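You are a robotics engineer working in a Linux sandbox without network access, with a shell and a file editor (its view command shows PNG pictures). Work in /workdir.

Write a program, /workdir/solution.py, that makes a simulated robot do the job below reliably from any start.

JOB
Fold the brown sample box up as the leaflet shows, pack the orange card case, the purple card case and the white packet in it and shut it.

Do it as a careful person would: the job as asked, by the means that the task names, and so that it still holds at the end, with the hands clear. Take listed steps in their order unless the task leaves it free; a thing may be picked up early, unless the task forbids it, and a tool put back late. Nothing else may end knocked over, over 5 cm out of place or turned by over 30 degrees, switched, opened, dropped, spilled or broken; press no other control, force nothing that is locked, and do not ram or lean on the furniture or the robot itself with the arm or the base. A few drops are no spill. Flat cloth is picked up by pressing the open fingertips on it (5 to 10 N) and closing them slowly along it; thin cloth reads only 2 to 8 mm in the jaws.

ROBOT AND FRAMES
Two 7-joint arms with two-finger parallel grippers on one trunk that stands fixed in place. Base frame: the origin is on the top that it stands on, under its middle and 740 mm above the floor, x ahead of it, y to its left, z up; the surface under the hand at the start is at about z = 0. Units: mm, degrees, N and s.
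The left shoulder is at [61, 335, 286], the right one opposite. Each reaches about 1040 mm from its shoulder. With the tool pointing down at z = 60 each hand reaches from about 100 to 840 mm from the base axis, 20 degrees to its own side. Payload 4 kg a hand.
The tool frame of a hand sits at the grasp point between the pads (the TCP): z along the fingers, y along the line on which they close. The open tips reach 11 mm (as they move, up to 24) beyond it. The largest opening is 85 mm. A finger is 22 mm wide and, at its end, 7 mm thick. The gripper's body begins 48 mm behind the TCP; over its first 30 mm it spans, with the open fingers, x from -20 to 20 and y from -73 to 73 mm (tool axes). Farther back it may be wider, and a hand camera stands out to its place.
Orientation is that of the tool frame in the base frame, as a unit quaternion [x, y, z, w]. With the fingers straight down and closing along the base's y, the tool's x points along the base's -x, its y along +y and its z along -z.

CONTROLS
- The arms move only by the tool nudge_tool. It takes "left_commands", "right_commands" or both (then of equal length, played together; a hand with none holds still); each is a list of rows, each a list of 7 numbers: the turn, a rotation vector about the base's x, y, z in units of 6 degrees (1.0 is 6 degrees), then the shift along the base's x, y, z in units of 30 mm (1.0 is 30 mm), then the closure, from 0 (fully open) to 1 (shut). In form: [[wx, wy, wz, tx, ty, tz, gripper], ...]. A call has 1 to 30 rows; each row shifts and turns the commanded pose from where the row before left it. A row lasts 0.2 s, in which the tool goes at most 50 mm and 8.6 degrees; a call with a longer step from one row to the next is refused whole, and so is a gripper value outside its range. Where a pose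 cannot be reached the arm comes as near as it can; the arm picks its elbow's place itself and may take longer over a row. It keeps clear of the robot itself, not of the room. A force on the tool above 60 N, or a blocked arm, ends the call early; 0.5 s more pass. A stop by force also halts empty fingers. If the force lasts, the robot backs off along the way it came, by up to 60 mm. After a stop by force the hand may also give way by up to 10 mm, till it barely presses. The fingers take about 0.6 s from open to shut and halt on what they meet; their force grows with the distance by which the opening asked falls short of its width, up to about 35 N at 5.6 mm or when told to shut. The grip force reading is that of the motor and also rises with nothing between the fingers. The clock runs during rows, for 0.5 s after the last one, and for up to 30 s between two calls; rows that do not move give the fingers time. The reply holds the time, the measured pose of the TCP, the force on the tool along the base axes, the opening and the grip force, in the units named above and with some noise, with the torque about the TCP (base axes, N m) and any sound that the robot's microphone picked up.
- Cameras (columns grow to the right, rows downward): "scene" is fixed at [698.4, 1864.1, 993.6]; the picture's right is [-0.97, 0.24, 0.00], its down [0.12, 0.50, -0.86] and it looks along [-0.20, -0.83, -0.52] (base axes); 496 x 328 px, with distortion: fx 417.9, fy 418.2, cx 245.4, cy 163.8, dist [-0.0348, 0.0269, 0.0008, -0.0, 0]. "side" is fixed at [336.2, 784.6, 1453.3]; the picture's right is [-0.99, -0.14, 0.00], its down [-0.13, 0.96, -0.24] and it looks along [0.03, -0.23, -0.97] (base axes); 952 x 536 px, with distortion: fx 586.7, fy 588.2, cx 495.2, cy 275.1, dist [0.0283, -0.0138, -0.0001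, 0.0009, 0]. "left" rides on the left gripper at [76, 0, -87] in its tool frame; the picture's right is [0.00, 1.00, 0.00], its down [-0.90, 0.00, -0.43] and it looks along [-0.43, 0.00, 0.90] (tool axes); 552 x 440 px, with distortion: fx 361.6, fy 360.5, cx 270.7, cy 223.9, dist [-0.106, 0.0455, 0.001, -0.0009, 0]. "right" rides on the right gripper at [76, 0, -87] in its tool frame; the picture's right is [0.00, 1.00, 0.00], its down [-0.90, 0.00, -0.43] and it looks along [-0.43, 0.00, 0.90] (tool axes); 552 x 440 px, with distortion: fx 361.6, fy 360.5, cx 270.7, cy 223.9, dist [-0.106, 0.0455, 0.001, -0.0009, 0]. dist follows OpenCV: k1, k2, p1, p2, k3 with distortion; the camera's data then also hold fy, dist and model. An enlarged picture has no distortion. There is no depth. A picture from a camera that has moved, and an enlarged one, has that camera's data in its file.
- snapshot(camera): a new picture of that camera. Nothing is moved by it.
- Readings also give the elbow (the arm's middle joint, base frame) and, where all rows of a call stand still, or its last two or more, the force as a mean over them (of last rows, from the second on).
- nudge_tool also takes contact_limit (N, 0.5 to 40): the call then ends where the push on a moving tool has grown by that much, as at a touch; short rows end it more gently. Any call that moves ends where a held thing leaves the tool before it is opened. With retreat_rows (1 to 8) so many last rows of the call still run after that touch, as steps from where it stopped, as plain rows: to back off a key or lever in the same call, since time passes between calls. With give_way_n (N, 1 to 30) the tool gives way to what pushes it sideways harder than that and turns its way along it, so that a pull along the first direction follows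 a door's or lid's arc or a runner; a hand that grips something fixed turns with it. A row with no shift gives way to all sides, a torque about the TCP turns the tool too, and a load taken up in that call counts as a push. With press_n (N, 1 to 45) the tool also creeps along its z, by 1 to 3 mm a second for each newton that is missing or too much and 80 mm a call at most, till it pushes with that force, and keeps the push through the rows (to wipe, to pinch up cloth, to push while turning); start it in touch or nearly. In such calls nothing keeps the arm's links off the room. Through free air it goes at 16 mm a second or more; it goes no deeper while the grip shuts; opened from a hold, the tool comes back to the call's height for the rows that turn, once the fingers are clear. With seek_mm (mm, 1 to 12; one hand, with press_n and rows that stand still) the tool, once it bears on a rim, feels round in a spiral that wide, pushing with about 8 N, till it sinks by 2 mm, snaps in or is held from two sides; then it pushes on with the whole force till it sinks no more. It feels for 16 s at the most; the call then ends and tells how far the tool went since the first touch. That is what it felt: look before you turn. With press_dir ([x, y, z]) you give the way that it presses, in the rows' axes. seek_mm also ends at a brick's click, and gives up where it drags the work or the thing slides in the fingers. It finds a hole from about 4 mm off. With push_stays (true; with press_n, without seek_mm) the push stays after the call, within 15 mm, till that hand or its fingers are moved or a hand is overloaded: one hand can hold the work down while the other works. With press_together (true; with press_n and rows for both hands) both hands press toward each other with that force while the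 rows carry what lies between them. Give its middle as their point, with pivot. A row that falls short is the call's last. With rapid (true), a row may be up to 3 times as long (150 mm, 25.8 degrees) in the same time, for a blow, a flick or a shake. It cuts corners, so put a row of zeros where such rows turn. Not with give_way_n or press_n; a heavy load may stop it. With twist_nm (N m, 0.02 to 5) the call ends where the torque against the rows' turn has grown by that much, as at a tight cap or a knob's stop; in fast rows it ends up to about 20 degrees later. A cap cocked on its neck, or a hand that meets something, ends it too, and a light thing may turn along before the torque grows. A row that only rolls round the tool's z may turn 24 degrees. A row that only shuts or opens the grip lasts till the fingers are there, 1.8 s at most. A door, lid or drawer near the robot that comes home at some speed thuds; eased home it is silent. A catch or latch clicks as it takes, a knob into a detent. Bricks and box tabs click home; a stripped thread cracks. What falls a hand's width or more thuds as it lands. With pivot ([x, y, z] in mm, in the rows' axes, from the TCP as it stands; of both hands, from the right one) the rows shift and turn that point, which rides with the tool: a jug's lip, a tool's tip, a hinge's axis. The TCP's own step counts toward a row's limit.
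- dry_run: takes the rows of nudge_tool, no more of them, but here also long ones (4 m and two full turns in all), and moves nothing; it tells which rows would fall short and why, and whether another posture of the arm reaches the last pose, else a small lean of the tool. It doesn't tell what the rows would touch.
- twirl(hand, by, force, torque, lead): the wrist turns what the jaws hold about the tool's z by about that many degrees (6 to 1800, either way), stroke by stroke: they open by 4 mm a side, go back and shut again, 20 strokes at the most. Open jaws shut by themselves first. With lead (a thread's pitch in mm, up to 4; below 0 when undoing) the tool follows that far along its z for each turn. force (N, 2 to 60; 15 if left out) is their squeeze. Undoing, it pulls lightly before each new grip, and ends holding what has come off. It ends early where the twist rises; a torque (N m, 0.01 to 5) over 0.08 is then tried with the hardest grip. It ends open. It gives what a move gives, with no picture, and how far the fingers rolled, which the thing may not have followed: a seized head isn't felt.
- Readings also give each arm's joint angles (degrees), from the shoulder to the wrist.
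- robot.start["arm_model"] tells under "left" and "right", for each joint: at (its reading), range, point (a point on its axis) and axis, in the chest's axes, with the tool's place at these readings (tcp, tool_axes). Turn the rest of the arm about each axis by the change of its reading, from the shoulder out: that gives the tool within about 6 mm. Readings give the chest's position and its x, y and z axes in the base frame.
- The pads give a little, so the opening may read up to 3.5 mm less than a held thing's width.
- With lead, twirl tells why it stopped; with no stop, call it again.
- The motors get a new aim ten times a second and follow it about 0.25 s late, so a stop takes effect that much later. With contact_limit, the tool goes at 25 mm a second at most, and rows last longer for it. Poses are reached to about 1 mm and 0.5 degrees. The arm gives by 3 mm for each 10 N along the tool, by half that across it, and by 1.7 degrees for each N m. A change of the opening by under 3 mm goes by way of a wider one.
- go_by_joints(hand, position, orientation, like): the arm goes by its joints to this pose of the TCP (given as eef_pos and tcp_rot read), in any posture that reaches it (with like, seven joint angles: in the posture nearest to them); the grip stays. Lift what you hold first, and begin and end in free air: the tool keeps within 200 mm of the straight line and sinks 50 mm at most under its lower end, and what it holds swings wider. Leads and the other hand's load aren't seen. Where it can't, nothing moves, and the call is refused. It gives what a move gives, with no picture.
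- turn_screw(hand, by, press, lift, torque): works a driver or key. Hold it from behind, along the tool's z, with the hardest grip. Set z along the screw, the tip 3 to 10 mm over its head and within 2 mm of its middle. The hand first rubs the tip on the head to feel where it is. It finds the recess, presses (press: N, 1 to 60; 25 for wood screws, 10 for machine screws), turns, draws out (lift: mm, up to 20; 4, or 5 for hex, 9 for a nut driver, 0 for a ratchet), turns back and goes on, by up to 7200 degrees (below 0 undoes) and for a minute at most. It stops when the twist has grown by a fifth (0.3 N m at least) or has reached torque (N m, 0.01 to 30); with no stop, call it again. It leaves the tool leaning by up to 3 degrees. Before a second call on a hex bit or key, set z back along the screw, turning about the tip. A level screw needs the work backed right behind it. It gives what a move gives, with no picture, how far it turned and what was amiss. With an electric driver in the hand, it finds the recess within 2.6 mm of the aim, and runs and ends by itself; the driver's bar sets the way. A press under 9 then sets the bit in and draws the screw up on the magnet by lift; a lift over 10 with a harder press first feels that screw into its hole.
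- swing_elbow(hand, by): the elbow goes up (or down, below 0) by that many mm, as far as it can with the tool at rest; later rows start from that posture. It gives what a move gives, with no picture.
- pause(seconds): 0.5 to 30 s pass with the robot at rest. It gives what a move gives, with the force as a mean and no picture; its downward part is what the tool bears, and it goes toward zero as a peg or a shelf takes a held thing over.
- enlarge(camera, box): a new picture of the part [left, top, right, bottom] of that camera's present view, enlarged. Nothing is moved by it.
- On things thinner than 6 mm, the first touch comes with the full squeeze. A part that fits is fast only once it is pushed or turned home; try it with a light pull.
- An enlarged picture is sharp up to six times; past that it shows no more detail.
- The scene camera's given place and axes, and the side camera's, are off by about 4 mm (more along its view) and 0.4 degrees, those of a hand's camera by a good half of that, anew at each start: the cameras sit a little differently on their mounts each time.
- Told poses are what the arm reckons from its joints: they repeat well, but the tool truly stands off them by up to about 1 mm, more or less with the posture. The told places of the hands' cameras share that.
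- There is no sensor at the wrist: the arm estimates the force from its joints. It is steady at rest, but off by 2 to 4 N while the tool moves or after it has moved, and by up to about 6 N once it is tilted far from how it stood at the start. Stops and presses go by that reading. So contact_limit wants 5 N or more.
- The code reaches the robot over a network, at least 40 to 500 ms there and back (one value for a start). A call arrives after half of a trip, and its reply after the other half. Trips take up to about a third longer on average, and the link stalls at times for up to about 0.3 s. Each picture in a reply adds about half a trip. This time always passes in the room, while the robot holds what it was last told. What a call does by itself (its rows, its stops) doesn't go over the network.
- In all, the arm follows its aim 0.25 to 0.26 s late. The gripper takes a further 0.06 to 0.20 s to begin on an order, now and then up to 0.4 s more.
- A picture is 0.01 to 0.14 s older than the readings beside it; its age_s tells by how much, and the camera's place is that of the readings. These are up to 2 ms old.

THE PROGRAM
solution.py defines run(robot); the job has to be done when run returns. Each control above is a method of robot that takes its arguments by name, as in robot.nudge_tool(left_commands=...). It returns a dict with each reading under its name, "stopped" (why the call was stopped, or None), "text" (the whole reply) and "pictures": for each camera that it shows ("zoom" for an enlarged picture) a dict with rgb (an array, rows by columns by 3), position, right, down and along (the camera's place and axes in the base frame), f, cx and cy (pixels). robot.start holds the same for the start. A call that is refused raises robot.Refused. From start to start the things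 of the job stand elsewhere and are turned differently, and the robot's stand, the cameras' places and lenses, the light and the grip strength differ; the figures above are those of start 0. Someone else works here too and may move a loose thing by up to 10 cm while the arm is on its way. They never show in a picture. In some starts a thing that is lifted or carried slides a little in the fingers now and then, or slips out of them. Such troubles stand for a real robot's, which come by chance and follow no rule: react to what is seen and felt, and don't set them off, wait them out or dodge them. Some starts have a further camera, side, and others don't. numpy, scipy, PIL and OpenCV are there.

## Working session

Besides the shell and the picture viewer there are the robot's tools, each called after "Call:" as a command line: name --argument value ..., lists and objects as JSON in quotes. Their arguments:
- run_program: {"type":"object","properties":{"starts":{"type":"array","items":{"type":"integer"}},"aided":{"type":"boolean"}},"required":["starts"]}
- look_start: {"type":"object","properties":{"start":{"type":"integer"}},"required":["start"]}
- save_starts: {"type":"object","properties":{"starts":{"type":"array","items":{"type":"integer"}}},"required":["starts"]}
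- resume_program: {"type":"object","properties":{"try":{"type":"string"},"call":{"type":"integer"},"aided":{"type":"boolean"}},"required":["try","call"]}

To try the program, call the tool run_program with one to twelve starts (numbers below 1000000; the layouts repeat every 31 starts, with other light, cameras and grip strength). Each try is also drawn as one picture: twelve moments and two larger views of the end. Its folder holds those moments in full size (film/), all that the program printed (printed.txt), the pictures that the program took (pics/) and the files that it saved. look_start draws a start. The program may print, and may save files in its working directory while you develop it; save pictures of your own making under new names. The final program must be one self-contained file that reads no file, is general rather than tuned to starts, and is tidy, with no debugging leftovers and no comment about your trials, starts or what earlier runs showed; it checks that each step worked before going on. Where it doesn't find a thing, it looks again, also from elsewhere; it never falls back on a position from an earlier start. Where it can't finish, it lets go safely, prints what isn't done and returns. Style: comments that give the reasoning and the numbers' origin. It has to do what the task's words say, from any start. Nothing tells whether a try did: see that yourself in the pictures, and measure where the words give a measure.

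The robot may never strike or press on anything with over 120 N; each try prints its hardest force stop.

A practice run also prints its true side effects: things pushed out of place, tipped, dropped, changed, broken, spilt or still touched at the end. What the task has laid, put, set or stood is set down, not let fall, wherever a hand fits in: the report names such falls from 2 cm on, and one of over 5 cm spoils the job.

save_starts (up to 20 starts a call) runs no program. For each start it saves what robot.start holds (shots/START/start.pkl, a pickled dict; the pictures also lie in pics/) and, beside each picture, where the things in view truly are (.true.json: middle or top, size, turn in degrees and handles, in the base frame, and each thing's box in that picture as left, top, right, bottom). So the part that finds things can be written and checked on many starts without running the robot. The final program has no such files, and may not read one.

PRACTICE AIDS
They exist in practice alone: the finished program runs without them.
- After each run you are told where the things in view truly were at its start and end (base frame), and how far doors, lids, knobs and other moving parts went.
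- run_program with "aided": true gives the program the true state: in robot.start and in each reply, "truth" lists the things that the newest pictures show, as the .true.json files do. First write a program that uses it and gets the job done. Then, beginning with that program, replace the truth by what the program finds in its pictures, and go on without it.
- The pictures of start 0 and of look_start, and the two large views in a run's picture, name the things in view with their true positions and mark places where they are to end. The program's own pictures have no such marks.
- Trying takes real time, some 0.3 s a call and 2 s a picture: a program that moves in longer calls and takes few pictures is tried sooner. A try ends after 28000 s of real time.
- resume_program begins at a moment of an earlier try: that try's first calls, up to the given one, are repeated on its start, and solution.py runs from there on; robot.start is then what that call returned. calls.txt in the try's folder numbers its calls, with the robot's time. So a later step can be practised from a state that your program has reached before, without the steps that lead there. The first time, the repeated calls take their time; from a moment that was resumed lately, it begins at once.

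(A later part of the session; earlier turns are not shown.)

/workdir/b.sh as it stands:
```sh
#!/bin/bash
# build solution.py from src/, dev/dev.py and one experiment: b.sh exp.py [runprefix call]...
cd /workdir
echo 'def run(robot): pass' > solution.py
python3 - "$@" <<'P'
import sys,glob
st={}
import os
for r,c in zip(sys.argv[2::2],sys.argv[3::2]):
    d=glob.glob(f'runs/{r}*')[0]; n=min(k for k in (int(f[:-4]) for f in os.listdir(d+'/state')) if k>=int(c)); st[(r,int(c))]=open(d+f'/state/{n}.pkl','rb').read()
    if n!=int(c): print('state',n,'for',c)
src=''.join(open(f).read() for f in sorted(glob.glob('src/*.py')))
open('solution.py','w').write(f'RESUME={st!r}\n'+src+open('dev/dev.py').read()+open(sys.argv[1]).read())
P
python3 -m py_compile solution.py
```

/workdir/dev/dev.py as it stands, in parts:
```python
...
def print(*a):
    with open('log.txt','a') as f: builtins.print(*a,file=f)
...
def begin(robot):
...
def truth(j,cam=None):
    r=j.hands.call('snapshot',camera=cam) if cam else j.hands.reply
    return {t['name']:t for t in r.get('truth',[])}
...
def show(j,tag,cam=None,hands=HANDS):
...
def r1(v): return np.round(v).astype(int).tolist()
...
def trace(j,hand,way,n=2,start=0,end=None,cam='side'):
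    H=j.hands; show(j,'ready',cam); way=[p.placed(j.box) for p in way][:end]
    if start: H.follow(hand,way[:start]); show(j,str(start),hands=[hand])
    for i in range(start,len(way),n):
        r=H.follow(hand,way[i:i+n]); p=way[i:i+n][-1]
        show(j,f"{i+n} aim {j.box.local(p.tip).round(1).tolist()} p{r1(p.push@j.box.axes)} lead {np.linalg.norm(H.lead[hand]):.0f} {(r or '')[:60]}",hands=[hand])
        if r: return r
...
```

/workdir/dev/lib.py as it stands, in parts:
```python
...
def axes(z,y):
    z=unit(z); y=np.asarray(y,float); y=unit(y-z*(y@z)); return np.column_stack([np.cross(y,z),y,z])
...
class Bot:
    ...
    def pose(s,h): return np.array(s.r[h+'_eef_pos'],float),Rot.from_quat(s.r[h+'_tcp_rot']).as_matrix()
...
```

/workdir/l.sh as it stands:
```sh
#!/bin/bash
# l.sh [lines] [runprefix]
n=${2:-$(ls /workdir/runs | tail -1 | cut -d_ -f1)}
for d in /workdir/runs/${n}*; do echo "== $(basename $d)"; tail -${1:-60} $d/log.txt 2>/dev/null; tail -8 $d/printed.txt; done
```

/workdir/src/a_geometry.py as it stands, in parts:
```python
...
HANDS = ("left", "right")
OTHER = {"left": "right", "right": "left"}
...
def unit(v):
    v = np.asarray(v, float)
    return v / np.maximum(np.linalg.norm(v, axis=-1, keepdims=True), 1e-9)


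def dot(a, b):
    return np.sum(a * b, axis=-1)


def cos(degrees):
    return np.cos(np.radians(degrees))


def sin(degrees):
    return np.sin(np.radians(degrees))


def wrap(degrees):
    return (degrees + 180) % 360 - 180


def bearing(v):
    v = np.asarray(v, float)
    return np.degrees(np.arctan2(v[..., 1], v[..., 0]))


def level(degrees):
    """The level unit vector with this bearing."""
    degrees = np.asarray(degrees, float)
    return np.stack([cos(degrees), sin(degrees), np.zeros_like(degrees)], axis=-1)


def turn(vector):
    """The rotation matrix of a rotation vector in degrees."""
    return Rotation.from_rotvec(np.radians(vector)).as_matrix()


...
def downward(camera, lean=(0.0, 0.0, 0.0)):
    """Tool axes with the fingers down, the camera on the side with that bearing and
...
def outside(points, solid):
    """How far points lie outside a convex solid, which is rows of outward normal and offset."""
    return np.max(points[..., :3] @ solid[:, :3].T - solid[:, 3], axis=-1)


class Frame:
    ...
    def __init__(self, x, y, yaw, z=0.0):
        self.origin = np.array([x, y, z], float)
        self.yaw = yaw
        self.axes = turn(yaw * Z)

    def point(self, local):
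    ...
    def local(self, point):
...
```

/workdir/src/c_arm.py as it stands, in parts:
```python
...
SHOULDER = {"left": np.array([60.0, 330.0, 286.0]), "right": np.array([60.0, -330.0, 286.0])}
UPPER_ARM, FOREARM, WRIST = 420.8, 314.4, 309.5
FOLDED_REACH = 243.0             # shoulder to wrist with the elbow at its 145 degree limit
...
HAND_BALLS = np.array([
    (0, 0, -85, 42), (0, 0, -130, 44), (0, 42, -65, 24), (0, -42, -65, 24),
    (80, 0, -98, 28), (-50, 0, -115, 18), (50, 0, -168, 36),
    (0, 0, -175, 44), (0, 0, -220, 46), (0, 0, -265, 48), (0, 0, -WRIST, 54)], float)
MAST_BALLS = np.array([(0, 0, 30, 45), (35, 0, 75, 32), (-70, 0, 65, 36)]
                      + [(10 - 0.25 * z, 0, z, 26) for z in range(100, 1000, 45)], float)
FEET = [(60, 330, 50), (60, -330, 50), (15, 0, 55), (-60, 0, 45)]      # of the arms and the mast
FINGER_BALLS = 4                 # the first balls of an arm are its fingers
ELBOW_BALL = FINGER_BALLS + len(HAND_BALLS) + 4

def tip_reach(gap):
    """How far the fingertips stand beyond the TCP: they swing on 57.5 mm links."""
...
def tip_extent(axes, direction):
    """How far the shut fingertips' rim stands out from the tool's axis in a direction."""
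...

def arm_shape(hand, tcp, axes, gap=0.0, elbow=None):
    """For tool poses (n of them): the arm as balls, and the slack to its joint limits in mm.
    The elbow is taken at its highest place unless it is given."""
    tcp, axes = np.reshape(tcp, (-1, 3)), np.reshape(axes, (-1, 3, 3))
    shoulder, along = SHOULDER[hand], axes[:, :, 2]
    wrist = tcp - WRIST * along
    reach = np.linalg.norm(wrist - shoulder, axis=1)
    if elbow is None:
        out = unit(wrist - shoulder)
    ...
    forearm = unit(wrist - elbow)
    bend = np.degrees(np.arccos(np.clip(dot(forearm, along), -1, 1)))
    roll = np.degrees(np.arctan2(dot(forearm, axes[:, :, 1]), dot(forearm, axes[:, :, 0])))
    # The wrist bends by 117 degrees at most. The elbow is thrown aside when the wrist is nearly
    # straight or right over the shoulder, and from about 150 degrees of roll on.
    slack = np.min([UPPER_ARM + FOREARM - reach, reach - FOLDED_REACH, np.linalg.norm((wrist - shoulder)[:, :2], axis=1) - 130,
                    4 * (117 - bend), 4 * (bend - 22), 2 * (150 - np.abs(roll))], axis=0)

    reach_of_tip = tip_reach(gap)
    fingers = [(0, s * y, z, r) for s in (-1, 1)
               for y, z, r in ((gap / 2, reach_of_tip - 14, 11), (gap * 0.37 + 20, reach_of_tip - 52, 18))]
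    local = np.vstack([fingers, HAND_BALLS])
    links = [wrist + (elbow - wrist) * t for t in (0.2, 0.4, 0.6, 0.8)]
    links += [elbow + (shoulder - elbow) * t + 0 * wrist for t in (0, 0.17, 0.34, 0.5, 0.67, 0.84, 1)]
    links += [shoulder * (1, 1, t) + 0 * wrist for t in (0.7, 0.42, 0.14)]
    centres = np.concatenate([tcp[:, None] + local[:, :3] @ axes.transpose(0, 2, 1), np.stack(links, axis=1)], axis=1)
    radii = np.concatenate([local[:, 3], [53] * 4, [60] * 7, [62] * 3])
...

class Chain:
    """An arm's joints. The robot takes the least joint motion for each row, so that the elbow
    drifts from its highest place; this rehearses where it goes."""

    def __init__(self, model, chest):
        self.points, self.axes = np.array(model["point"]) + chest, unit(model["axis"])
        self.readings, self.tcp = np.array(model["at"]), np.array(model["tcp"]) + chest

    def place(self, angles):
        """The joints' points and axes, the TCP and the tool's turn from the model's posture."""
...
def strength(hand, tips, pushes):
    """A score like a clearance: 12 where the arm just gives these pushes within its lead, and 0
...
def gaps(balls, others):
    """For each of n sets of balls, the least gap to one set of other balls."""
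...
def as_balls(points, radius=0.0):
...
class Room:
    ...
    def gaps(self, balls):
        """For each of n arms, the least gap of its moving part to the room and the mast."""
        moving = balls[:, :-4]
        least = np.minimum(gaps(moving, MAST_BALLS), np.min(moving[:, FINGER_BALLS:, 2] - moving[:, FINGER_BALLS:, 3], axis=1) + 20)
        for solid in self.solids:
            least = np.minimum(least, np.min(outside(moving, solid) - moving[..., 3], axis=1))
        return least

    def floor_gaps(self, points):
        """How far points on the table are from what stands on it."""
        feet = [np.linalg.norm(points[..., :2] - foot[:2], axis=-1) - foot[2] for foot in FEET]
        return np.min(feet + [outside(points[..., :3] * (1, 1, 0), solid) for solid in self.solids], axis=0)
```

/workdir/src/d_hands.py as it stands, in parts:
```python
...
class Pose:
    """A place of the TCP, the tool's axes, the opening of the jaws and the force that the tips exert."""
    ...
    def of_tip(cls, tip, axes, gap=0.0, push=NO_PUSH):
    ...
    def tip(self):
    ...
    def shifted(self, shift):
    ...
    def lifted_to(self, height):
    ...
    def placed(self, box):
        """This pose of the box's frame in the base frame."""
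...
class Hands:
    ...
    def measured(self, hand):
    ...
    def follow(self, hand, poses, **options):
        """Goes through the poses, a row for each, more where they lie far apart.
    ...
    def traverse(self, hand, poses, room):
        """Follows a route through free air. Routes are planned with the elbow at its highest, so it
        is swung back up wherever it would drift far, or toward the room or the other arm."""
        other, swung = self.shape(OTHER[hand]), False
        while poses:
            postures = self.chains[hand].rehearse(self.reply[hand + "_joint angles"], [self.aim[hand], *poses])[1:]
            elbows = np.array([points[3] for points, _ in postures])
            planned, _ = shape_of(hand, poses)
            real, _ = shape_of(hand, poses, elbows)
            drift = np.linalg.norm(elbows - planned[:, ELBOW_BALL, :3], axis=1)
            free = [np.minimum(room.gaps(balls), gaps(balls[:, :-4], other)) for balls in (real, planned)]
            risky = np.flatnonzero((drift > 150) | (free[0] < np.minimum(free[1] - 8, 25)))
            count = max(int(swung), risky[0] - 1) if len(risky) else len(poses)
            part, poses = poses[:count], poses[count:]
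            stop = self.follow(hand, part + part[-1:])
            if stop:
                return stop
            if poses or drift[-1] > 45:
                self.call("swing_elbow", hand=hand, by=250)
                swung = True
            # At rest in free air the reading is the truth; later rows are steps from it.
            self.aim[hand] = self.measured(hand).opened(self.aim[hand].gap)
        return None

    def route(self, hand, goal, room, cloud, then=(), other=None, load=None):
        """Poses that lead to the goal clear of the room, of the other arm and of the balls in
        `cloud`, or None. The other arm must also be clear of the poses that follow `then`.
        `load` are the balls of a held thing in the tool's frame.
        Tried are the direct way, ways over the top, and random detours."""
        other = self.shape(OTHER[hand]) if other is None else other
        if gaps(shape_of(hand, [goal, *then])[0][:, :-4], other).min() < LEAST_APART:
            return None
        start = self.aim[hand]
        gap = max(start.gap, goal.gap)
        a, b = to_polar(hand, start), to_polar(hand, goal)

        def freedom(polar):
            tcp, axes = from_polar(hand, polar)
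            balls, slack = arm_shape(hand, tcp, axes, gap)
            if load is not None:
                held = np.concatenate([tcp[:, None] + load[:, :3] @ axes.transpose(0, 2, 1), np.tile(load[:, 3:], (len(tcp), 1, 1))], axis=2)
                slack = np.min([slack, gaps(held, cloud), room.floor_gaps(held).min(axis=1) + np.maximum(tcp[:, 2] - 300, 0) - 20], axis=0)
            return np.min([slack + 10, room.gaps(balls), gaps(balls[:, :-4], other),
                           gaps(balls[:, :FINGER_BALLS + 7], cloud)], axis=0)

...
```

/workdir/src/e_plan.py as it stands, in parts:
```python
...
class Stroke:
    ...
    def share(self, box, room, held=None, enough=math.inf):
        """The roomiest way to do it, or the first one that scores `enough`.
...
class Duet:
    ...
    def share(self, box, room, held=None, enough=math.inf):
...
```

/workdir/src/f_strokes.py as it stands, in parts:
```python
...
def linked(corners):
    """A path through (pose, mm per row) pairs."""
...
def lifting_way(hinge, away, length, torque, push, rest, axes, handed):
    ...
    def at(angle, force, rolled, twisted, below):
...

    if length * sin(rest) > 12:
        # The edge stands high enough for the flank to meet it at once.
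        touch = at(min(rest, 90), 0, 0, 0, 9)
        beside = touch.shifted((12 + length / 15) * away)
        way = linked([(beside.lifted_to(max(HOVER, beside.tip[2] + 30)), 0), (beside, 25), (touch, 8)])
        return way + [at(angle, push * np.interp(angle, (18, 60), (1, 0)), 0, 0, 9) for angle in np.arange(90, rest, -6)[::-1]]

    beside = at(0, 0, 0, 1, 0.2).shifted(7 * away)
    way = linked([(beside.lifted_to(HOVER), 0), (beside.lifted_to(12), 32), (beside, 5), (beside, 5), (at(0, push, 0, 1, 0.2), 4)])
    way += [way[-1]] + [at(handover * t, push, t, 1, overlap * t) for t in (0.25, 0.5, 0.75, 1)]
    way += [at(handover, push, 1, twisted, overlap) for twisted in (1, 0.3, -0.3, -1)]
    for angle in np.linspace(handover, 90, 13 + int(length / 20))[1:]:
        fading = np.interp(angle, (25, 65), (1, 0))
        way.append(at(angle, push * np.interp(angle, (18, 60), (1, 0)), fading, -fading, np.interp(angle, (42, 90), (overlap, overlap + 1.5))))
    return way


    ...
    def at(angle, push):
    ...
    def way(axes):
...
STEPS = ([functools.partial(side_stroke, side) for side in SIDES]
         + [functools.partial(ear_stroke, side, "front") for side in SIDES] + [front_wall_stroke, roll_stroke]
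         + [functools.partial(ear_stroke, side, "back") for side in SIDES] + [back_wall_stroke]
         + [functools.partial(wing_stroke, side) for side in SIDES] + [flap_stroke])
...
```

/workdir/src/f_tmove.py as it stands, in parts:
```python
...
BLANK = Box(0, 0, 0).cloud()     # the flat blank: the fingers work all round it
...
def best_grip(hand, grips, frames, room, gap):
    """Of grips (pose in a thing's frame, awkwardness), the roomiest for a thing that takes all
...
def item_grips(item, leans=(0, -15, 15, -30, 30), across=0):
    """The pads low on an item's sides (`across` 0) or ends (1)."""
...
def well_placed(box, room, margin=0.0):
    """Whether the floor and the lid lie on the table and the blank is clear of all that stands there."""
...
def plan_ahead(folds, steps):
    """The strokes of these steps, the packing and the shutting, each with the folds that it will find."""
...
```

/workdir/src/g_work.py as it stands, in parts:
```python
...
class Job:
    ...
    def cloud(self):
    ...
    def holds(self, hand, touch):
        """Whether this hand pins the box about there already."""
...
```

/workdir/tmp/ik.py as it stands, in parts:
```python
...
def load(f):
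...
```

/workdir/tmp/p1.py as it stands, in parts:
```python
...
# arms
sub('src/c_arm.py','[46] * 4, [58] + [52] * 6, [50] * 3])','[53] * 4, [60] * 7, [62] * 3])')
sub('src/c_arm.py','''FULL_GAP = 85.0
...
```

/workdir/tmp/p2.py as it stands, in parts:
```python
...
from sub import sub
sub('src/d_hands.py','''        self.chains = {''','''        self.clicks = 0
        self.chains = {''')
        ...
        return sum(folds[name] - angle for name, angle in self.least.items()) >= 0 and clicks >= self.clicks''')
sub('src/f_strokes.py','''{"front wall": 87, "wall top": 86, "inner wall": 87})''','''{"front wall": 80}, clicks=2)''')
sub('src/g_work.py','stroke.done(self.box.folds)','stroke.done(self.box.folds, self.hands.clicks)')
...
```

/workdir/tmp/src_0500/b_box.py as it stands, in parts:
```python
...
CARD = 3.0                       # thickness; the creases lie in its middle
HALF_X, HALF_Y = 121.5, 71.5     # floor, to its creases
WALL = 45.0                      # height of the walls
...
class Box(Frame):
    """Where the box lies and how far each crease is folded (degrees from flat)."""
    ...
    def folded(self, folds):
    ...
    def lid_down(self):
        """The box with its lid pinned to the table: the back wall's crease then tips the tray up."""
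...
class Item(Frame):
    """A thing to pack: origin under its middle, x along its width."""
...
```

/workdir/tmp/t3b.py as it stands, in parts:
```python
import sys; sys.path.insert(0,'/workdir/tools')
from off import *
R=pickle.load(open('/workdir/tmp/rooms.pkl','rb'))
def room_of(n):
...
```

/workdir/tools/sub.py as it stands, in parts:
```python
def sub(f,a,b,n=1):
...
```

```bash
cd /workdir && cat > dev/g6.py <<'E'
Job.look=quick_look
def main(robot):
    j=begin(robot); H=j.hands; truth(j,'side'); name='right side'
    k=STEPS[1](j.box.folds); p=k.share(j.box,j.room,j.held); w=p.worker; loc=p.legs[0]; way=[q.placed(j.box) for q in loc]
    print(w,H.reply[w+'_joint angles'],r1(way[5].tip))
    def back(): H.follow(w,linked([(H.aim[w],0),(way[21].shifted(j.box.axes@(14,0,0)),8),(way[0],25)])[1:])
    for n in (22,):
        H.follow(w,way[:n]); show(j,f'whole {n}',hands=[w]); back()
    trace(j,w,loc,1,5,22,cam=None); back()
    for n in (9,11,13,15,17):
        H.follow(w,way[:n]); show(j,f'whole {n}',hands=[w]); back()
E
./b.sh dev/g6.py 065_start0 39
```

```text
(no output)
```

Call:
resume_program --try "065_start0" --call 39 --aided true

```text
start 0: the program ran to its end; ended at 175 s after 32 calls; force stops 0; side effects: samples is still touched; picture: runs/066_start0/film.png
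truly, at the start (base frame, mm): brown sample box middle [246.0, 448.0, 2.0], turned -115.0 degrees; orange card case middle [462.0, 703.0, 9.0], turned 139.0 degrees; brown sample box inside top [247.0, 447.0, 3.0], turned -115.0 degrees; purple card case middle [647.0, 402.0, 9.0], turned -30.0 degrees; white packet middle [598.0, 247.0, 10.0], turned -86.0 degrees; leaflet middle [349.0, -71.0, 133.0], turned -148.0 degrees; brown sample box left lid wing middle [471.0, 492.0, 2.0], turned to 0.0 degrees (shut 90.0, open 0.0); brown sample box lid middle [412.0, 371.0, 2.0], turned to -0.0 degrees (shut 90.0, open 0.0); brown sample box left back ear middle [391.0, 540.0, 2.0], turned to 0.0 degrees (shut 90.0, open 0.0); brown sample box back wall middle [331.0, 409.0, 2.0], turned to -0.0 degrees (shut 90.0, open 0.0); brown sample box lid flap middle [489.0, 336.0, 2.0], turned to 0.0 degrees (shut 90.0, open 0.0); brown sample box left side middle [306.0, 579.0, 2.0], turned to 0.0 degrees (shut 90.0, open 0.0); brown sample box right lid wing middle [358.0, 248.0, 2.0], turned to 0.0 degrees (shut 90.0, open 0.0); brown sample box right back ear middle [270.0, 278.0, 2.0], turned to 0.0 degrees (shut 90.0, open 0.0); brown sample box left front ear middle [218.0, 619.0, 2.0], turned to -0.0 degrees (shut 90.0, open 0.0); brown sample box front wall middle [160.0, 488.0, 2.0], turned to -0.0 degrees (shut 90.0, open 0.0)
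truly, at the end (base frame, mm): brown sample box middle [385.0, 351.0, 2.0], turned -99.0 degrees; orange card case middle [462.0, 703.0, 9.0], turned 139.0 degrees; brown sample box inside top [386.0, 351.0, 3.0], turned -99.0 degrees; purple card case middle [705.0, 534.0, 9.0], turned -19.0 degrees; white packet middle [285.0, 115.0, 10.0], turned -121.0 degrees; brown sample box left side middle [404.0, 473.0, 24.0], turned to 85.5 degrees (shut 90.0, open 0.0); brown sample box right side middle [362.0, 209.0, 2.0], turned to 0.7 degrees (shut 90.0, open 0.0); brown sample box back wall middle [478.0, 336.0, 2.0], turned to 0.1 degrees (shut 90.0, open 0.0); brown sample box front wall middle [292.0, 366.0, 2.0], turned to 0.0 degrees (shut 90.0, open 0.0); brown sample box left back ear middle [494.0, 474.0, 23.0], turned to -36.1 degrees (shut 90.0, open 0.0); brown sample box left front ear middle [316.0, 504.0, 23.0], turned to -36.0 degrees (shut 90.0, open 0.0); brown sample box wall top middle [266.0, 370.0, 2.0], turned to 0.0 degrees (shut 90.0, open 0.0); brown sample box right back ear middle [455.0, 194.0, 2.0], turned to 0.3 degrees (shut 90.0, open 0.0); brown sample box right front ear middle [267.0, 224.0, 2.0], turned to 0.2 degrees (shut 90.0, open 0.0); brown sample box inner wall middle [241.0, 374.0, 2.0], turned to 0.0 degrees (shut 90.0, open 0.0); brown sample box lid middle [566.0, 323.0, 2.0], turned to -0.1 degrees (shut 90.0, open 0.0)
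truly, parts that move: brown sample box left lid wing turns from 90 (shut) to 0 (open) degrees: 0 at the start, 0 to 0.3 on the way, 0.3 at the end; brown sample box lid turns from 90 (shut) to 0 (open) degrees: -0 at the start, -0.1 to 0.1 on the way, -0.1 at the end; brown sample box left back ear turns from 90 (shut) to 0 (open) degrees: 0 at the start, -47.8 to 0.4 on the way, -36.1 at the end; brown sample box back wall turns from 90 (shut) to 0 (open) degrees: -0 at the start, -0.1 to 0.1 on the way, 0.1 at the end; brown sample box lid flap turns from 90 (shut) to 0 (open) degrees: 0 at the start, 0 to 0 on the way, -0 at the end; brown sample box left side turns from 90 (shut) to 0 (open) degrees: 0 at the start, 0 to 153.2 on the way, 85.5 at the end; brown sample box right lid wing turns from 90 (shut) to 0 (open) degrees: 0 at the start, 0 to 0.2 on the way, 0.2 at the end; brown sample box right back ear turns from 90 (shut) to 0 (open) degrees: 0 at the start, 0 to 0.3 on the way, 0.3 at the end
```

```bash
cd /workdir; ./l.sh 100 | cut -c1-170
```

```text
== 066_start0
resume ('065_start0', 39)
right [67.2, 47.6, 15.2, 74.5, -13.1, 59.4, 38.7] [355, 168, 0]
[41] whole 22 d[0.0, 0.0] 0.0 LS=86 LFE=-36 LBE=-36 | r [166.5, -1.3, 17.9] f[2, 1, 0]
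[42] ready d[0.0, 0.0] 0.0  | l [-54.1, -1.5, 4.3] f[-6, 1, 23] | r [185.3, -0.5, 74.7] f[3, 0, 0]
[43] 5 d[0.0, 0.0] 0.0  | r [185.4, 0.1, 3.6] f[2, 0, 1]
[44] 6 aim [185.3, 0.0, -0.2] p[0, 0, 0] lead 0  d[0.2, 0.0] 0.1  | r [185.4, 0.2, 0.4] f[2, 0, 2]
[45] 7 aim [185.3, 0.0, -0.2] p[0, 0, 0] lead 0  d[0.2, 0.0] 0.1  | r [185.4, 0.2, 0.4] f[1, 0, 3]
[46] 8 aim [183.5, 0.0, -0.2] p[-3, 0, 0] lead 2  d[0.2, 0.0] 0.1  | r [181.6, -0.6, 0.4] f[3, 0, 1]
[47] 9 aim [181.8, -0.0, -0.2] p[-6, 0, 0] lead 5  d[0.2, 0.0] 0.1  | r [178.2, -0.1, 2.0] f[2, 2, 0]
[48] 10 aim [180.0, -0.0, -0.2] p[-9, 0, 0] lead 7  d[0.2, 0.0] 0.1  | r [177.3, -0.2, 2.5] f[9, 1, 2]
[49] 11 aim [178.3, 0.0, -0.2] p[-12, 0, 0] lead 10  d[0.2, 0.0] 0.1  | r [177.3, -0.2, 2.6] f[13, 0, 3]
[50] 12 aim [178.3, 0.0, -0.2] p[-12, 0, 0] lead 10  d[0.2, 0.0] 0.1  | r [177.2, -0.2, 2.6] f[13, 0, 3]
[51] 13 aim [178.3, 0.0, 1.4] p[-12, 0, 0] lead 10  d[0.2, 0.0] 0.1  | r [177.3, 0.3, 2.6] f[13, 2, 2]
[52] 14 aim [178.3, 0.0, 2.8] p[-12, 0, 1] lead 10  d[0.2, 0.0] 0.1  | r [169.1, -1.1, 6.4] f[1, -1, 0]
[53] 15 aim [178.1, -0.0, 4.1] p[-12, 0, 1] lead 11  d[0.2, 0.0] 0.1  | r [168.4, -0.8, 8.0] f[1, 1, 1]
[54] 16 aim [177.9, 0.0, 5.5] p[-12, 0, 1] lead 11  d[0.2, 0.0] 0.1  | r [168.1, -1.6, 9.2] f[0, 0, 1]
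[55] 17 aim [177.9, 0.0, 5.5] p[-12, 0, 1] lead 11  d[0.2, 0.0] 0.1  | r [168.0, -2.0, 9.2] f[1, 0, 1]
[56] 18 aim [177.4, 0.0, 5.0] p[-12, 0, 1] lead 11  d[0.2, 0.0] 0.1  | r [167.1, -1.4, 8.9] f[0, 1, 2]
[57] 19 aim [177.4, 0.0, 5.0] p[-12, 0, 1] lead 11  d[0.2, 0.0] 0.1  | r [168.1, -1.6, 9.5] f[3, 0, 0]
[58] 20 aim [177.9, 0.0, 5.5] p[-12, 0, 1] lead 11  d[0.2, 0.0] 0.1  | r [168.3, -1.2, 9.4] f[0, -1, 0]
[59] 21 aim [177.1, -0.0, 9.9] p[-13, 0, 2] lead 12  d[0.2, 0.0] 0.1  | r [167.0, -1.9, 14.1] f[2, 0, 0]
[60] 22 aim [175.8, 0.0, 14.2] p[-12, 0, 1] lead 11  d[0.2, 0.0] 0.1  | r [166.1, -1.6, 17.1] f[2, 0, 0]
[62] whole 9 d[0.2, 0.0] 0.1  | r [178.3, -0.0, 1.7] f[4, 0, 0]
[64] whole 11 d[0.2, 0.0] 0.1  | r [177.8, -0.3, 1.6] f[12, 0, 1]
[66] whole 13 d[0.2, 0.0] 0.1 RS=1 | r [177.8, 0.0, 1.3] f[11, 1, 0]
[68] whole 15 d[0.2, 0.0] 0.1 RS=6 | r [177.4, 1.0, 4.7] f[12, 0, 0]
[70] whole 17 d[0.1, 0.4] 0.3 RS=7 | r [177.0, 1.2, 5.9] f[14, 0, 0]
```

```bash
cd /workdir && cat > tmp/p3.py <<'E'
import sys; sys.path.insert(0,'/workdir/tools')
from sub import sub
f='src/c_arm.py'
s=open(f).read()
a=s.index('def arm_shape('); b=s.index('    reach_of_tip = ')
s=s[:a]+'''def arm_posture(hand, tcp, axes, elbow=None):
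    """For tool poses (n of them): the wrist, the elbow, and the slack to the joint limits in mm.
    The elbow is taken at its highest place unless it is given."""
    shoulder, along = SHOULDER[hand], axes[:, :, 2]
    wrist = tcp - WRIST * along
    out = wrist - shoulder
    reach = np.sqrt(dot(out, out))
    if elbow is None:
        toward = out / reach[:, None]
        ahead = np.clip((UPPER_ARM ** 2 - FOREARM ** 2 + reach ** 2) / (2 * reach), -UPPER_ARM, UPPER_ARM)
        elbow = shoulder + ahead[:, None] * toward + np.sqrt(UPPER_ARM ** 2 - ahead ** 2)[:, None] * unit(Z - toward * toward[:, 2:])
    forearm = np.einsum("ni,nij->jn", unit(wrist - elbow), axes)
    bend, roll = np.degrees(np.arccos(np.clip(forearm[2], -1, 1))), bearing(forearm.T)
    # The wrist bends by 117 degrees at most. The elbow is thrown aside when the wrist is nearly
    # straight or right over the shoulder, and from about 150 degrees of roll on.
    return wrist, elbow, np.min([UPPER_ARM + FOREARM - reach, reach - FOLDED_REACH, np.hypot(out[:, 0], out[:, 1]) - 130,
                                 4 * (117 - bend), 4 * (bend - 22), 2 * (150 - np.abs(roll))], axis=0)


def hand_balls(tcp, axes, gap=0.0):
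    """The hand as balls, for n tool poses."""
    fingers = [(0, s * y, tip_reach(gap) - back, radius) for s in (-1, 1) for y, back, radius in ((gap / 2, 14, 11), (gap * 0.37 + 20, 52, 18))]
    return placed_balls(np.vstack([fingers, HAND_BALLS]), tcp, axes)


def placed_balls(local, tcp, axes):
    balls = np.repeat(local[None], len(tcp), axis=0)
    balls[..., :3] = tcp[:, None] + local[:, :3] @ axes.transpose(0, 2, 1)
    return balls


def arm_shape(hand, tcp, axes, gap=0.0, elbow=None):
    """The moving part of the arm as balls, and the slack to its joint limits."""
    tcp, axes = np.reshape(tcp, (-1, 3)), np.reshape(axes, (-1, 3, 3))
    wrist, elbow, slack = arm_posture(hand, tcp, axes, elbow)
    joints = np.stack(np.broadcast_arrays(wrist, elbow, SHOULDER[hand]), axis=1)
    links = np.repeat(LINK_BALLS[None], len(tcp), axis=0)
    links[..., :3] = LINK_BALLS[:, :3] @ joints
    return np.concatenate([hand_balls(tcp, axes, gap), links], axis=1), slack


'''+s[s.index('class Chain:'):]
s=s.replace('''FEET = [''','''# The links' balls as shares of wrist, elbow and shoulder, and the arms' columns. They are a little
# larger than the arms look, since the robot refuses to bring its own parts closer than that.
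LINK_BALLS = np.array([(1 - t, t, 0, 53) for t in (0.2, 0.4, 0.6, 0.8)] + [(0, 1 - t, t, 60) for t in np.arange(6) / 6])
BASE_BALLS = np.array([(*SHOULDER[hand][:2], z, 62) for hand in HANDS for z in (40, 120, 200, 286)])
FEET = [''')
s=s.replace('''FINGER_BALLS = 4                 # the first balls of an arm are its fingers
ELBOW_BALL = FINGER_BALLS + len(HAND_BALLS) + 4''','''FINGERS, GRIPPER, ELBOW = 4, 11, 19     # an arm's balls run from the fingers by the gripper to the elbow''')
a=s.index('        """For each of n arms, the least gap of its moving'); b=s.index('    def floor_gaps')
s=s[:a]+'''        """For each of n arms, the least gap to the room, the mast and the columns."""
        least = np.min([gaps(balls, MAST_BALLS), gaps(balls[:, :ELBOW], BASE_BALLS),
                        np.min(balls[:, FINGERS:, 2] - balls[:, FINGERS:, 3], axis=1) + 20], axis=0)
        for solid in self.solids:
            least = np.minimum(least, np.min(outside(balls, solid) - balls[..., 3], axis=1))
        return least

'''+s[b:]
open(f,'w').write(s)
import re,glob
for f in glob.glob('src/*.py'):
    s=open(f).read()
    s=s.replace(':FINGER_BALLS + 7]',':GRIPPER]').replace('ELBOW_BALL','ELBOW').replace('[0][:, :-4]','[0]').replace('[:, :-4]','')
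    open(f,'w').write(s)
sub('src/d_hands.py','''                held = np.concatenate([tcp[:, None] + load[:, :3] @ axes.transpose(0, 2, 1), np.tile(load[:, 3:], (len(tcp), 1, 1))], axis=2)
''','''                held = placed_balls(load, tcp, axes)
''')
sub('src/a_geometry.py','''    return np.sum(a * b, axis=-1)''','''    return np.einsum("...i,...i->...", a, b)''')
sub('src/a_geometry.py','''np.maximum(np.linalg.norm(v, axis=-1, keepdims=True), 1e-9)''','''np.maximum(np.sqrt(dot(v, v)), 1e-9)[..., None]''')
sub('src/a_geometry.py','''    return np.max(points[..., :3] @ solid[:, :3].T - solid[:, 3], axis=-1)''','''    return functools.reduce(np.maximum, (points[..., :3] @ face[:3] - face[3] for face in solid))''')
sub('src/a_geometry.py','''        self.axes = turn(yaw * Z)
''','''        self.axes = np.array([[cos(yaw), -sin(yaw), 0], [sin(yaw), cos(yaw), 0], Z])
''')
sub('src/f_strokes.py','''    beside = at(0, 0, 0, 1, 0.2).shifted(7 * away)
    way = linked([(beside.lifted_to(HOVER), 0), (beside.lifted_to(12), 32), (beside, 5), (beside, 5), (at(0, push, 0, 1, 0.2), 4)])
    way += [way[-1]] + [at(''','''    # The fingers bear lightly on the table till the push has built up, or they would ride over the edge.
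    pushing = at(0, push, 0, 1, 0)
    beside = pushing.shifted(7 * away)
    way = linked([(beside.lifted_to(HOVER), 0), (beside.lifted_to(12), 32), (beside.pushing(-3 * Z), 5), (pushing.pushing(-2 * away - 3 * Z), 3),
                  (pushing.pushing(pushing.push - 3 * Z), 3), (pushing, 2)])
    way += [at(''')
E
python3 tmp/p3.py && cat > src/e_plan.py <<'E'

# ---------------------------------------------------------------- sharing a fold between the hands

HOVER = 75.0                     # height of the fingertips before and after a stroke
AMPLE = 35.0                     # more clearance than this counts for nothing


def rating(free, awkward):
    """A clearance, less a cost for leaning and rolling the tool that counts where room is ample."""
    return free - awkward * np.clip(free / AMPLE, 0, 1)


def key_poses(way):
    """A few poses that stand for a path when its clearance is reckoned."""
    traits = np.array([[*pose.tcp, *(100 * pose.axes.ravel()), *pose.push] for pose in way])
    chosen, apart = [], np.full(len(way), math.inf)
    for i in range(len(way)):
        if apart[i] > 32 or i == len(way) - 1:
            chosen.append(way[i])
            apart = np.minimum(apart, np.linalg.norm(traits - traits[i], axis=1))
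    return chosen


class Paths:
    """The key poses of several paths in the box's frame, as arrays."""

    def __init__(self, ways):
        keys = [key_poses(way) for way in ways]
        self.owner = np.repeat(np.arange(len(keys)), [len(poses) for poses in keys])
        self.firsts = np.flatnonzero(np.diff(self.owner, prepend=-1))
        self.tcp, self.axes, self.tip, self.push = (np.array([getattr(pose, name) for poses in keys for pose in poses])
                                                    for name in ("tcp", "axes", "tip", "push"))
        self.gap = max(pose.gap for poses in keys for pose in poses)

    def reach(self, hand, box, room, least):
        """For the paths on which this hand keeps that much freedom: {number: (freedom, awkwardness, the arm's balls)}"""
        tcp, axes = box.point(self.tcp), box.axes @ self.axes
        # Fingers that come down beside the table would catch on its edge.
        on_table = np.where(self.tip[:, 2] < CARD, -outside(tcp, room.table) - 5, AMPLE)
        free = np.min([arm_posture(hand, tcp, axes)[2], strength(hand, tcp, self.push), on_table], axis=0)
        kept = (np.minimum.reduceat(free, self.firsts) > least)[self.owner]
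        if not kept.any():
            return {}
        balls = arm_shape(hand, tcp[kept], axes[kept], self.gap)[0]
        free[kept] = np.minimum(free[kept], room.gaps(balls))
        free = np.minimum.reduceat(free, self.firsts)
        rolls = wrap(bearing(axes[self.firsts, :, 0]) - bearing(tcp[self.firsts] - SHOULDER[hand]))
        return {i: (free[i], 0.02 * abs(rolls[i]), balls[self.owner[kept] == i]) for i in np.flatnonzero(free > least)}


def thinned(balls):
    """One ball of each group that nearly coincides."""
    balls = balls.reshape(-1, 4)
    return balls[np.unique(np.round(balls / 12) @ (1e6, 1e3, 1, 1e9), return_index=True)[1]]


def pressing_pose(point, axes):
    """The shut fingers touching a level face at this point."""
    return Pose.of_tip(point + tip_extent(axes, Z) * Z, axes)


LEANS = [np.zeros(3)] + [size * level(side) for size in (14, 28, 40) for side in range(0, 360, 45)]
HOLDING_TOOLS = np.array([downward(camera, lean) for camera in range(0, 360, 45) for lean in LEANS])


class Share:
    """Which hand works, where the other one presses, and the paths that they take in turn."""

    def __init__(self, score, worker=None, hold=None, legs=()):
        self.score, self.worker, self.hold, self.legs = score, worker, hold, legs


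class Stroke:
    """One fold, in the box's frame. `ways` are the paths that the working hand may take, `holds` the
    points where the other one may pin the box with its `push`. `stages` are the folds on the way,
    `leaves` those that it should leave, and `least` those that must be reached, in their sum.
    `clicks` is the number of tabs that must have been heard to go home."""

    def __init__(self, name, folds, ways, holds, push, stages, leaves, least, clicks=0):
        self.name, self.ways, self.leaves, self.least, self.clicks = name, ways, leaves, least, clicks
        self.paths, self.push = Paths(ways), np.array(push, float)
        self.tips = np.repeat(np.array(holds, float), len(HOLDING_TOOLS), axis=0)
        self.axes = np.tile(HOLDING_TOOLS, (len(holds), 1, 1))
        self.tcp = self.tips + 4 * Z - tip_reach(0) * self.axes[:, :, 2]
        self.leaning = 0.2 * np.degrees(np.arccos(-self.axes[:, 2, 2]))

        # How clear each hold is of the card and of the working hand does not depend on the box's place.
        holding = hand_balls(self.tcp, self.axes)
        box = Box(0, 0, 0, folds).lid_down() if holds[0][1] > HALF_Y else Box(0, 0, 0, folds)
        card = np.vstack([box.folded(stage).cloud() for stage in stages])
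        clear = gaps(holding[:, :GRIPPER], thinned(as_balls(card[card[:, 2] > CARD + 6]))) + 15
        working = hand_balls(self.paths.tcp, self.paths.axes, self.paths.gap)
        self.clear = [np.minimum(clear, gaps(holding, thinned(working[self.paths.owner == i])) + 8) for i in range(len(ways))]

    def done(self, folds, clicks):
        return sum(folds[name] - angle for name, angle in self.least.items()) >= 0 and clicks >= self.clicks

    def share(self, box, room, held=None, least=0.0, enough=math.inf):
        """The roomiest way to do it that scores above `least`, or the first one that scores `enough`.
        `held` is (hand, pose) of a hold that may be kept."""
        best = Share(least)
        for worker in HANDS:
            holder = OTHER[worker]
            paths = self.paths.reach(worker, box, room, best.score)
            if not paths:
                continue
            tcp, axes = box.point(self.tcp), box.axes @ self.axes
            freedom = strength(holder, tcp, self.push)
            if freedom.max() <= best.score:
                continue
            freedom = np.minimum(freedom, arm_posture(holder, tcp, axes)[2])
            awkward = self.leaning + 0.02 * np.abs(wrap(bearing(axes[:, :, 0]) - bearing(tcp - SHOULDER[holder])))
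            if held and held[0] == holder:
                # A hold that stays keeps the box where it was measured.
                apart = np.linalg.norm(box.point(self.tips) - held[1].tip, axis=1) + 100 * np.abs(axes - held[1].axes).max(axis=(1, 2))
                awkward[apart < 15] -= 8
            for i, (free, cost, balls) in sorted(paths.items(), key=lambda path: -rating(*path[1][:2])):
                frees = np.minimum(np.minimum(freedom, self.clear[i]), free)
                hope = rating(frees, awkward + cost)
                order = np.argsort(-hope)[:np.count_nonzero(hope > best.score)]
                # The likeliest holds first, then a sample of the rest.
                for batch in (order[:24], order[24::max(1, len(order) // (72 if enough < math.inf else 400))]):
                    if len(batch) and hope[batch[0]] > best.score:
                        holding = arm_shape(holder, tcp[batch], axes[batch])[0]
                        scores = rating(np.min([frees[batch], room.gaps(holding), gaps(holding, thinned(balls)) + 8], axis=0), awkward[batch] + cost)
                        if scores.max() > best.score:
                            hold = batch[scores.argmax()]
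                            best = Share(scores.max(), worker, pressing_pose(self.tips[hold], self.axes[hold]), [self.ways[i]])
                            if best.score >= enough:
                                return best
        return best if best.worker else Share(0.0)


class Duet:
    """A fold in which the hands take turns. `leading` and `answering` are the choices for each,
    as lists of paths; an answer begins with the pose that pins the box, clear of the `stage`."""

    def __init__(self, name, leading, answering, push, stage):
        self.name, self.push, self.stage = name, np.array(push, float), stage
        self.parts = [(choices, Paths(sum(choices, []))) for choices in (leading, answering)]

    @staticmethod
    def choices(hand, part, box, room, least):
        choices, paths = part
        reach = paths.reach(hand, box, room, least)
        for number, legs in enumerate(choices):
            found = [reach.get(number * len(legs) + i) for i in range(len(legs))]
            if all(found):
                yield [balls for _, _, balls in found], min(free for free, _, _ in found), found[0][1], legs

    def share(self, box, room, held=None, least=0.0, enough=math.inf):
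        best = Share(least)
        card = box.folded(self.stage).cloud()
        card = as_balls(card[card[:, 2] > WALL + 15])
        for worker in HANDS:
            leads = list(self.choices(worker, self.parts[0], box, room, best.score))
            answers = [(balls, min(free, gaps(balls[0][:, :GRIPPER], card).min() + 20), cost, legs)
                       for balls, free, cost, legs in self.choices(OTHER[worker], self.parts[1], box, room, best.score)] if leads else []
            pairs = [(min(lead[1], answer[1]), lead[2] + answer[2], lead, answer) for lead in leads for answer in answers]
            for free, cost, lead, answer in sorted(pairs, key=lambda pair: -rating(*pair[:2])):
                turns = [answer[0][0], *itertools.chain(*zip(lead[0], answer[0][1:]))]
                for waiting, moving in zip(turns, turns[1:]):
                    if rating(free, cost) > best.score:
                        free = min(free, gaps(moving, waiting[-1]).min() + 8)
                if rating(free, cost) > best.score:
                    best = Share(rating(free, cost), worker, answer[3][0][0], list(itertools.chain(*zip(lead[3], answer[3][1:]))))
                    if best.score >= enough:
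                        return best
        return best if best.worker else Share(0.0)

E
python3 - <<'E'
import re
f='/workdir/src/f_strokes.py'; s=open(f).read()
s=re.sub(r'return Stroke\((name|"[a-z ]+"), ',r'return Stroke(\1, folds, ',s); open(f,'w').write(s)
E
cd tmp; cat > t10.py <<'E'
from t3b import *
t=time.time(); U=plan_ahead(Box(0,0,0).folds,STEPS); print('build',time.time()-t,[len(u[0].paths.tcp) for u in U[:12]])
for n in (2,26,7):
    room=room_of(n); ch=np.random.default_rng(0); P=[]
    for x,y,yaw in ch.uniform((100,-560,-180),(720,560,180),(20000,3)):
        b=Box(x,y,yaw)
        if outside(b.point(BLANK[::9]),room.table).max()<12 and well_placed(b,room): P.append(b)
        if len(P)==150: break
    o=f'{n} {len(P)}:'
    for k,f in U:
        t=time.time(); S=[k.share(b.folded(f),room,**({'least':12,'enough':12} if k is not Packing else {})).score>=12 for b in P]
        o+=f' {np.mean(S)*100:.0f}%/{(time.time()-t)/len(P)*1000:.0f}'
    print(o,flush=True)
for n in range(31):
    room=room_of(n); print(n,[[int(best_grip(h,item_grips(Item(k,*c,y)),[Item(k,*c,y)],room,85)[0]) for h in HANDS] for k,(c,y) in R[n][4].items()],end='; ')
E
OMP_NUM_THREADS=1 timeout 500 python3 t10.py
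```

```text
build 1.936180830001831 [72, 72, 56, 56, 120, 16, 54, 54, 56, 60, 60, 56]
2 150: 3%/1 9%/1 50%/1 43%/1 0%/1 0%/0 44%/1 44%/1 1%/0 11%/1 3%/1 7%/1 98%/2 0%/2
26 150: 75%/2 66%/2 70%/2 77%/2 54%/2 30%/1 78%/2 75%/2 68%/2 50%/1 59%/1 41%/1 99%/2 17%/3
7 150: 32%/1 23%/1 67%/1 57%/1 25%/2 13%/0 56%/1 50%/1 30%/1 19%/1 27%/1 22%/1 93%/2 3%/2
0 [[35, -220], [35, -41], [35, 7]]; 1 [[35, -106], [35, -135], [35, -68]]; 2 [[35, -158], [35, -63], [35, -88]]; 3 [[35, 35], [30, 30], [9, 26]]; 4 [[35, 30], [9, 30], [-12, 28]]; 5 [[35, 35], [30, 26], [-46, 26]]; 6 [[35, -306], [30, -172], [35, -58]]; 7 [[4, 4], [35, 26], [30, 35]]; 8 [[35, 32], [26, 30], [35, 26]]; 9 [[35, 30], [-12, 26], [35, 26]]; 10 [[30, 26], [-6, 30], [-125, 30]]; 11 [[35, 30], [-72, 26], [30, 26]]; 12 [[35, 30], [30, 14], [1, -12]]; 13 [[-44, 35], [-121, 30], [30, 26]]; 14 [[-23, 4], [26, 22], [35, 26]]; 15 [[30, 21], [30, -100], [35, 10]]; 16 [[35, 26], [35, 26], [35, -4]]; 17 [[-43, 35], [-62, 30], [30, 26]]; 18 [[35, 35], [-61, 30], [35, 26]]; 19 [[35, -313], [30, -222], [35, 0]]; 20 [[35, -161], [35, -31], [35, -297]]; 21 [[35, 30], [35, 30], [12, 26]]; 22 [[35, 30], [35, 26], [30, 30]]; 23 [[16, 30], [35, 28], [-29, 26]]; 24 [[-79, 30], [35, 30], [-23, 26]]; 25 [[35, -222], [35, -136], [35, -322]]; 26 [[35, 35], [35, 26], [35, 35]]; 27 [[35, -331], [35, 5], [35, -257]]; 28 [[35, 30], [-158, 30], [30, 26]]; 29 [[35, -330], [35, -132], [35, -200]]; 30 [[35, 26], [35, 30], [35, 26]]; 
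```

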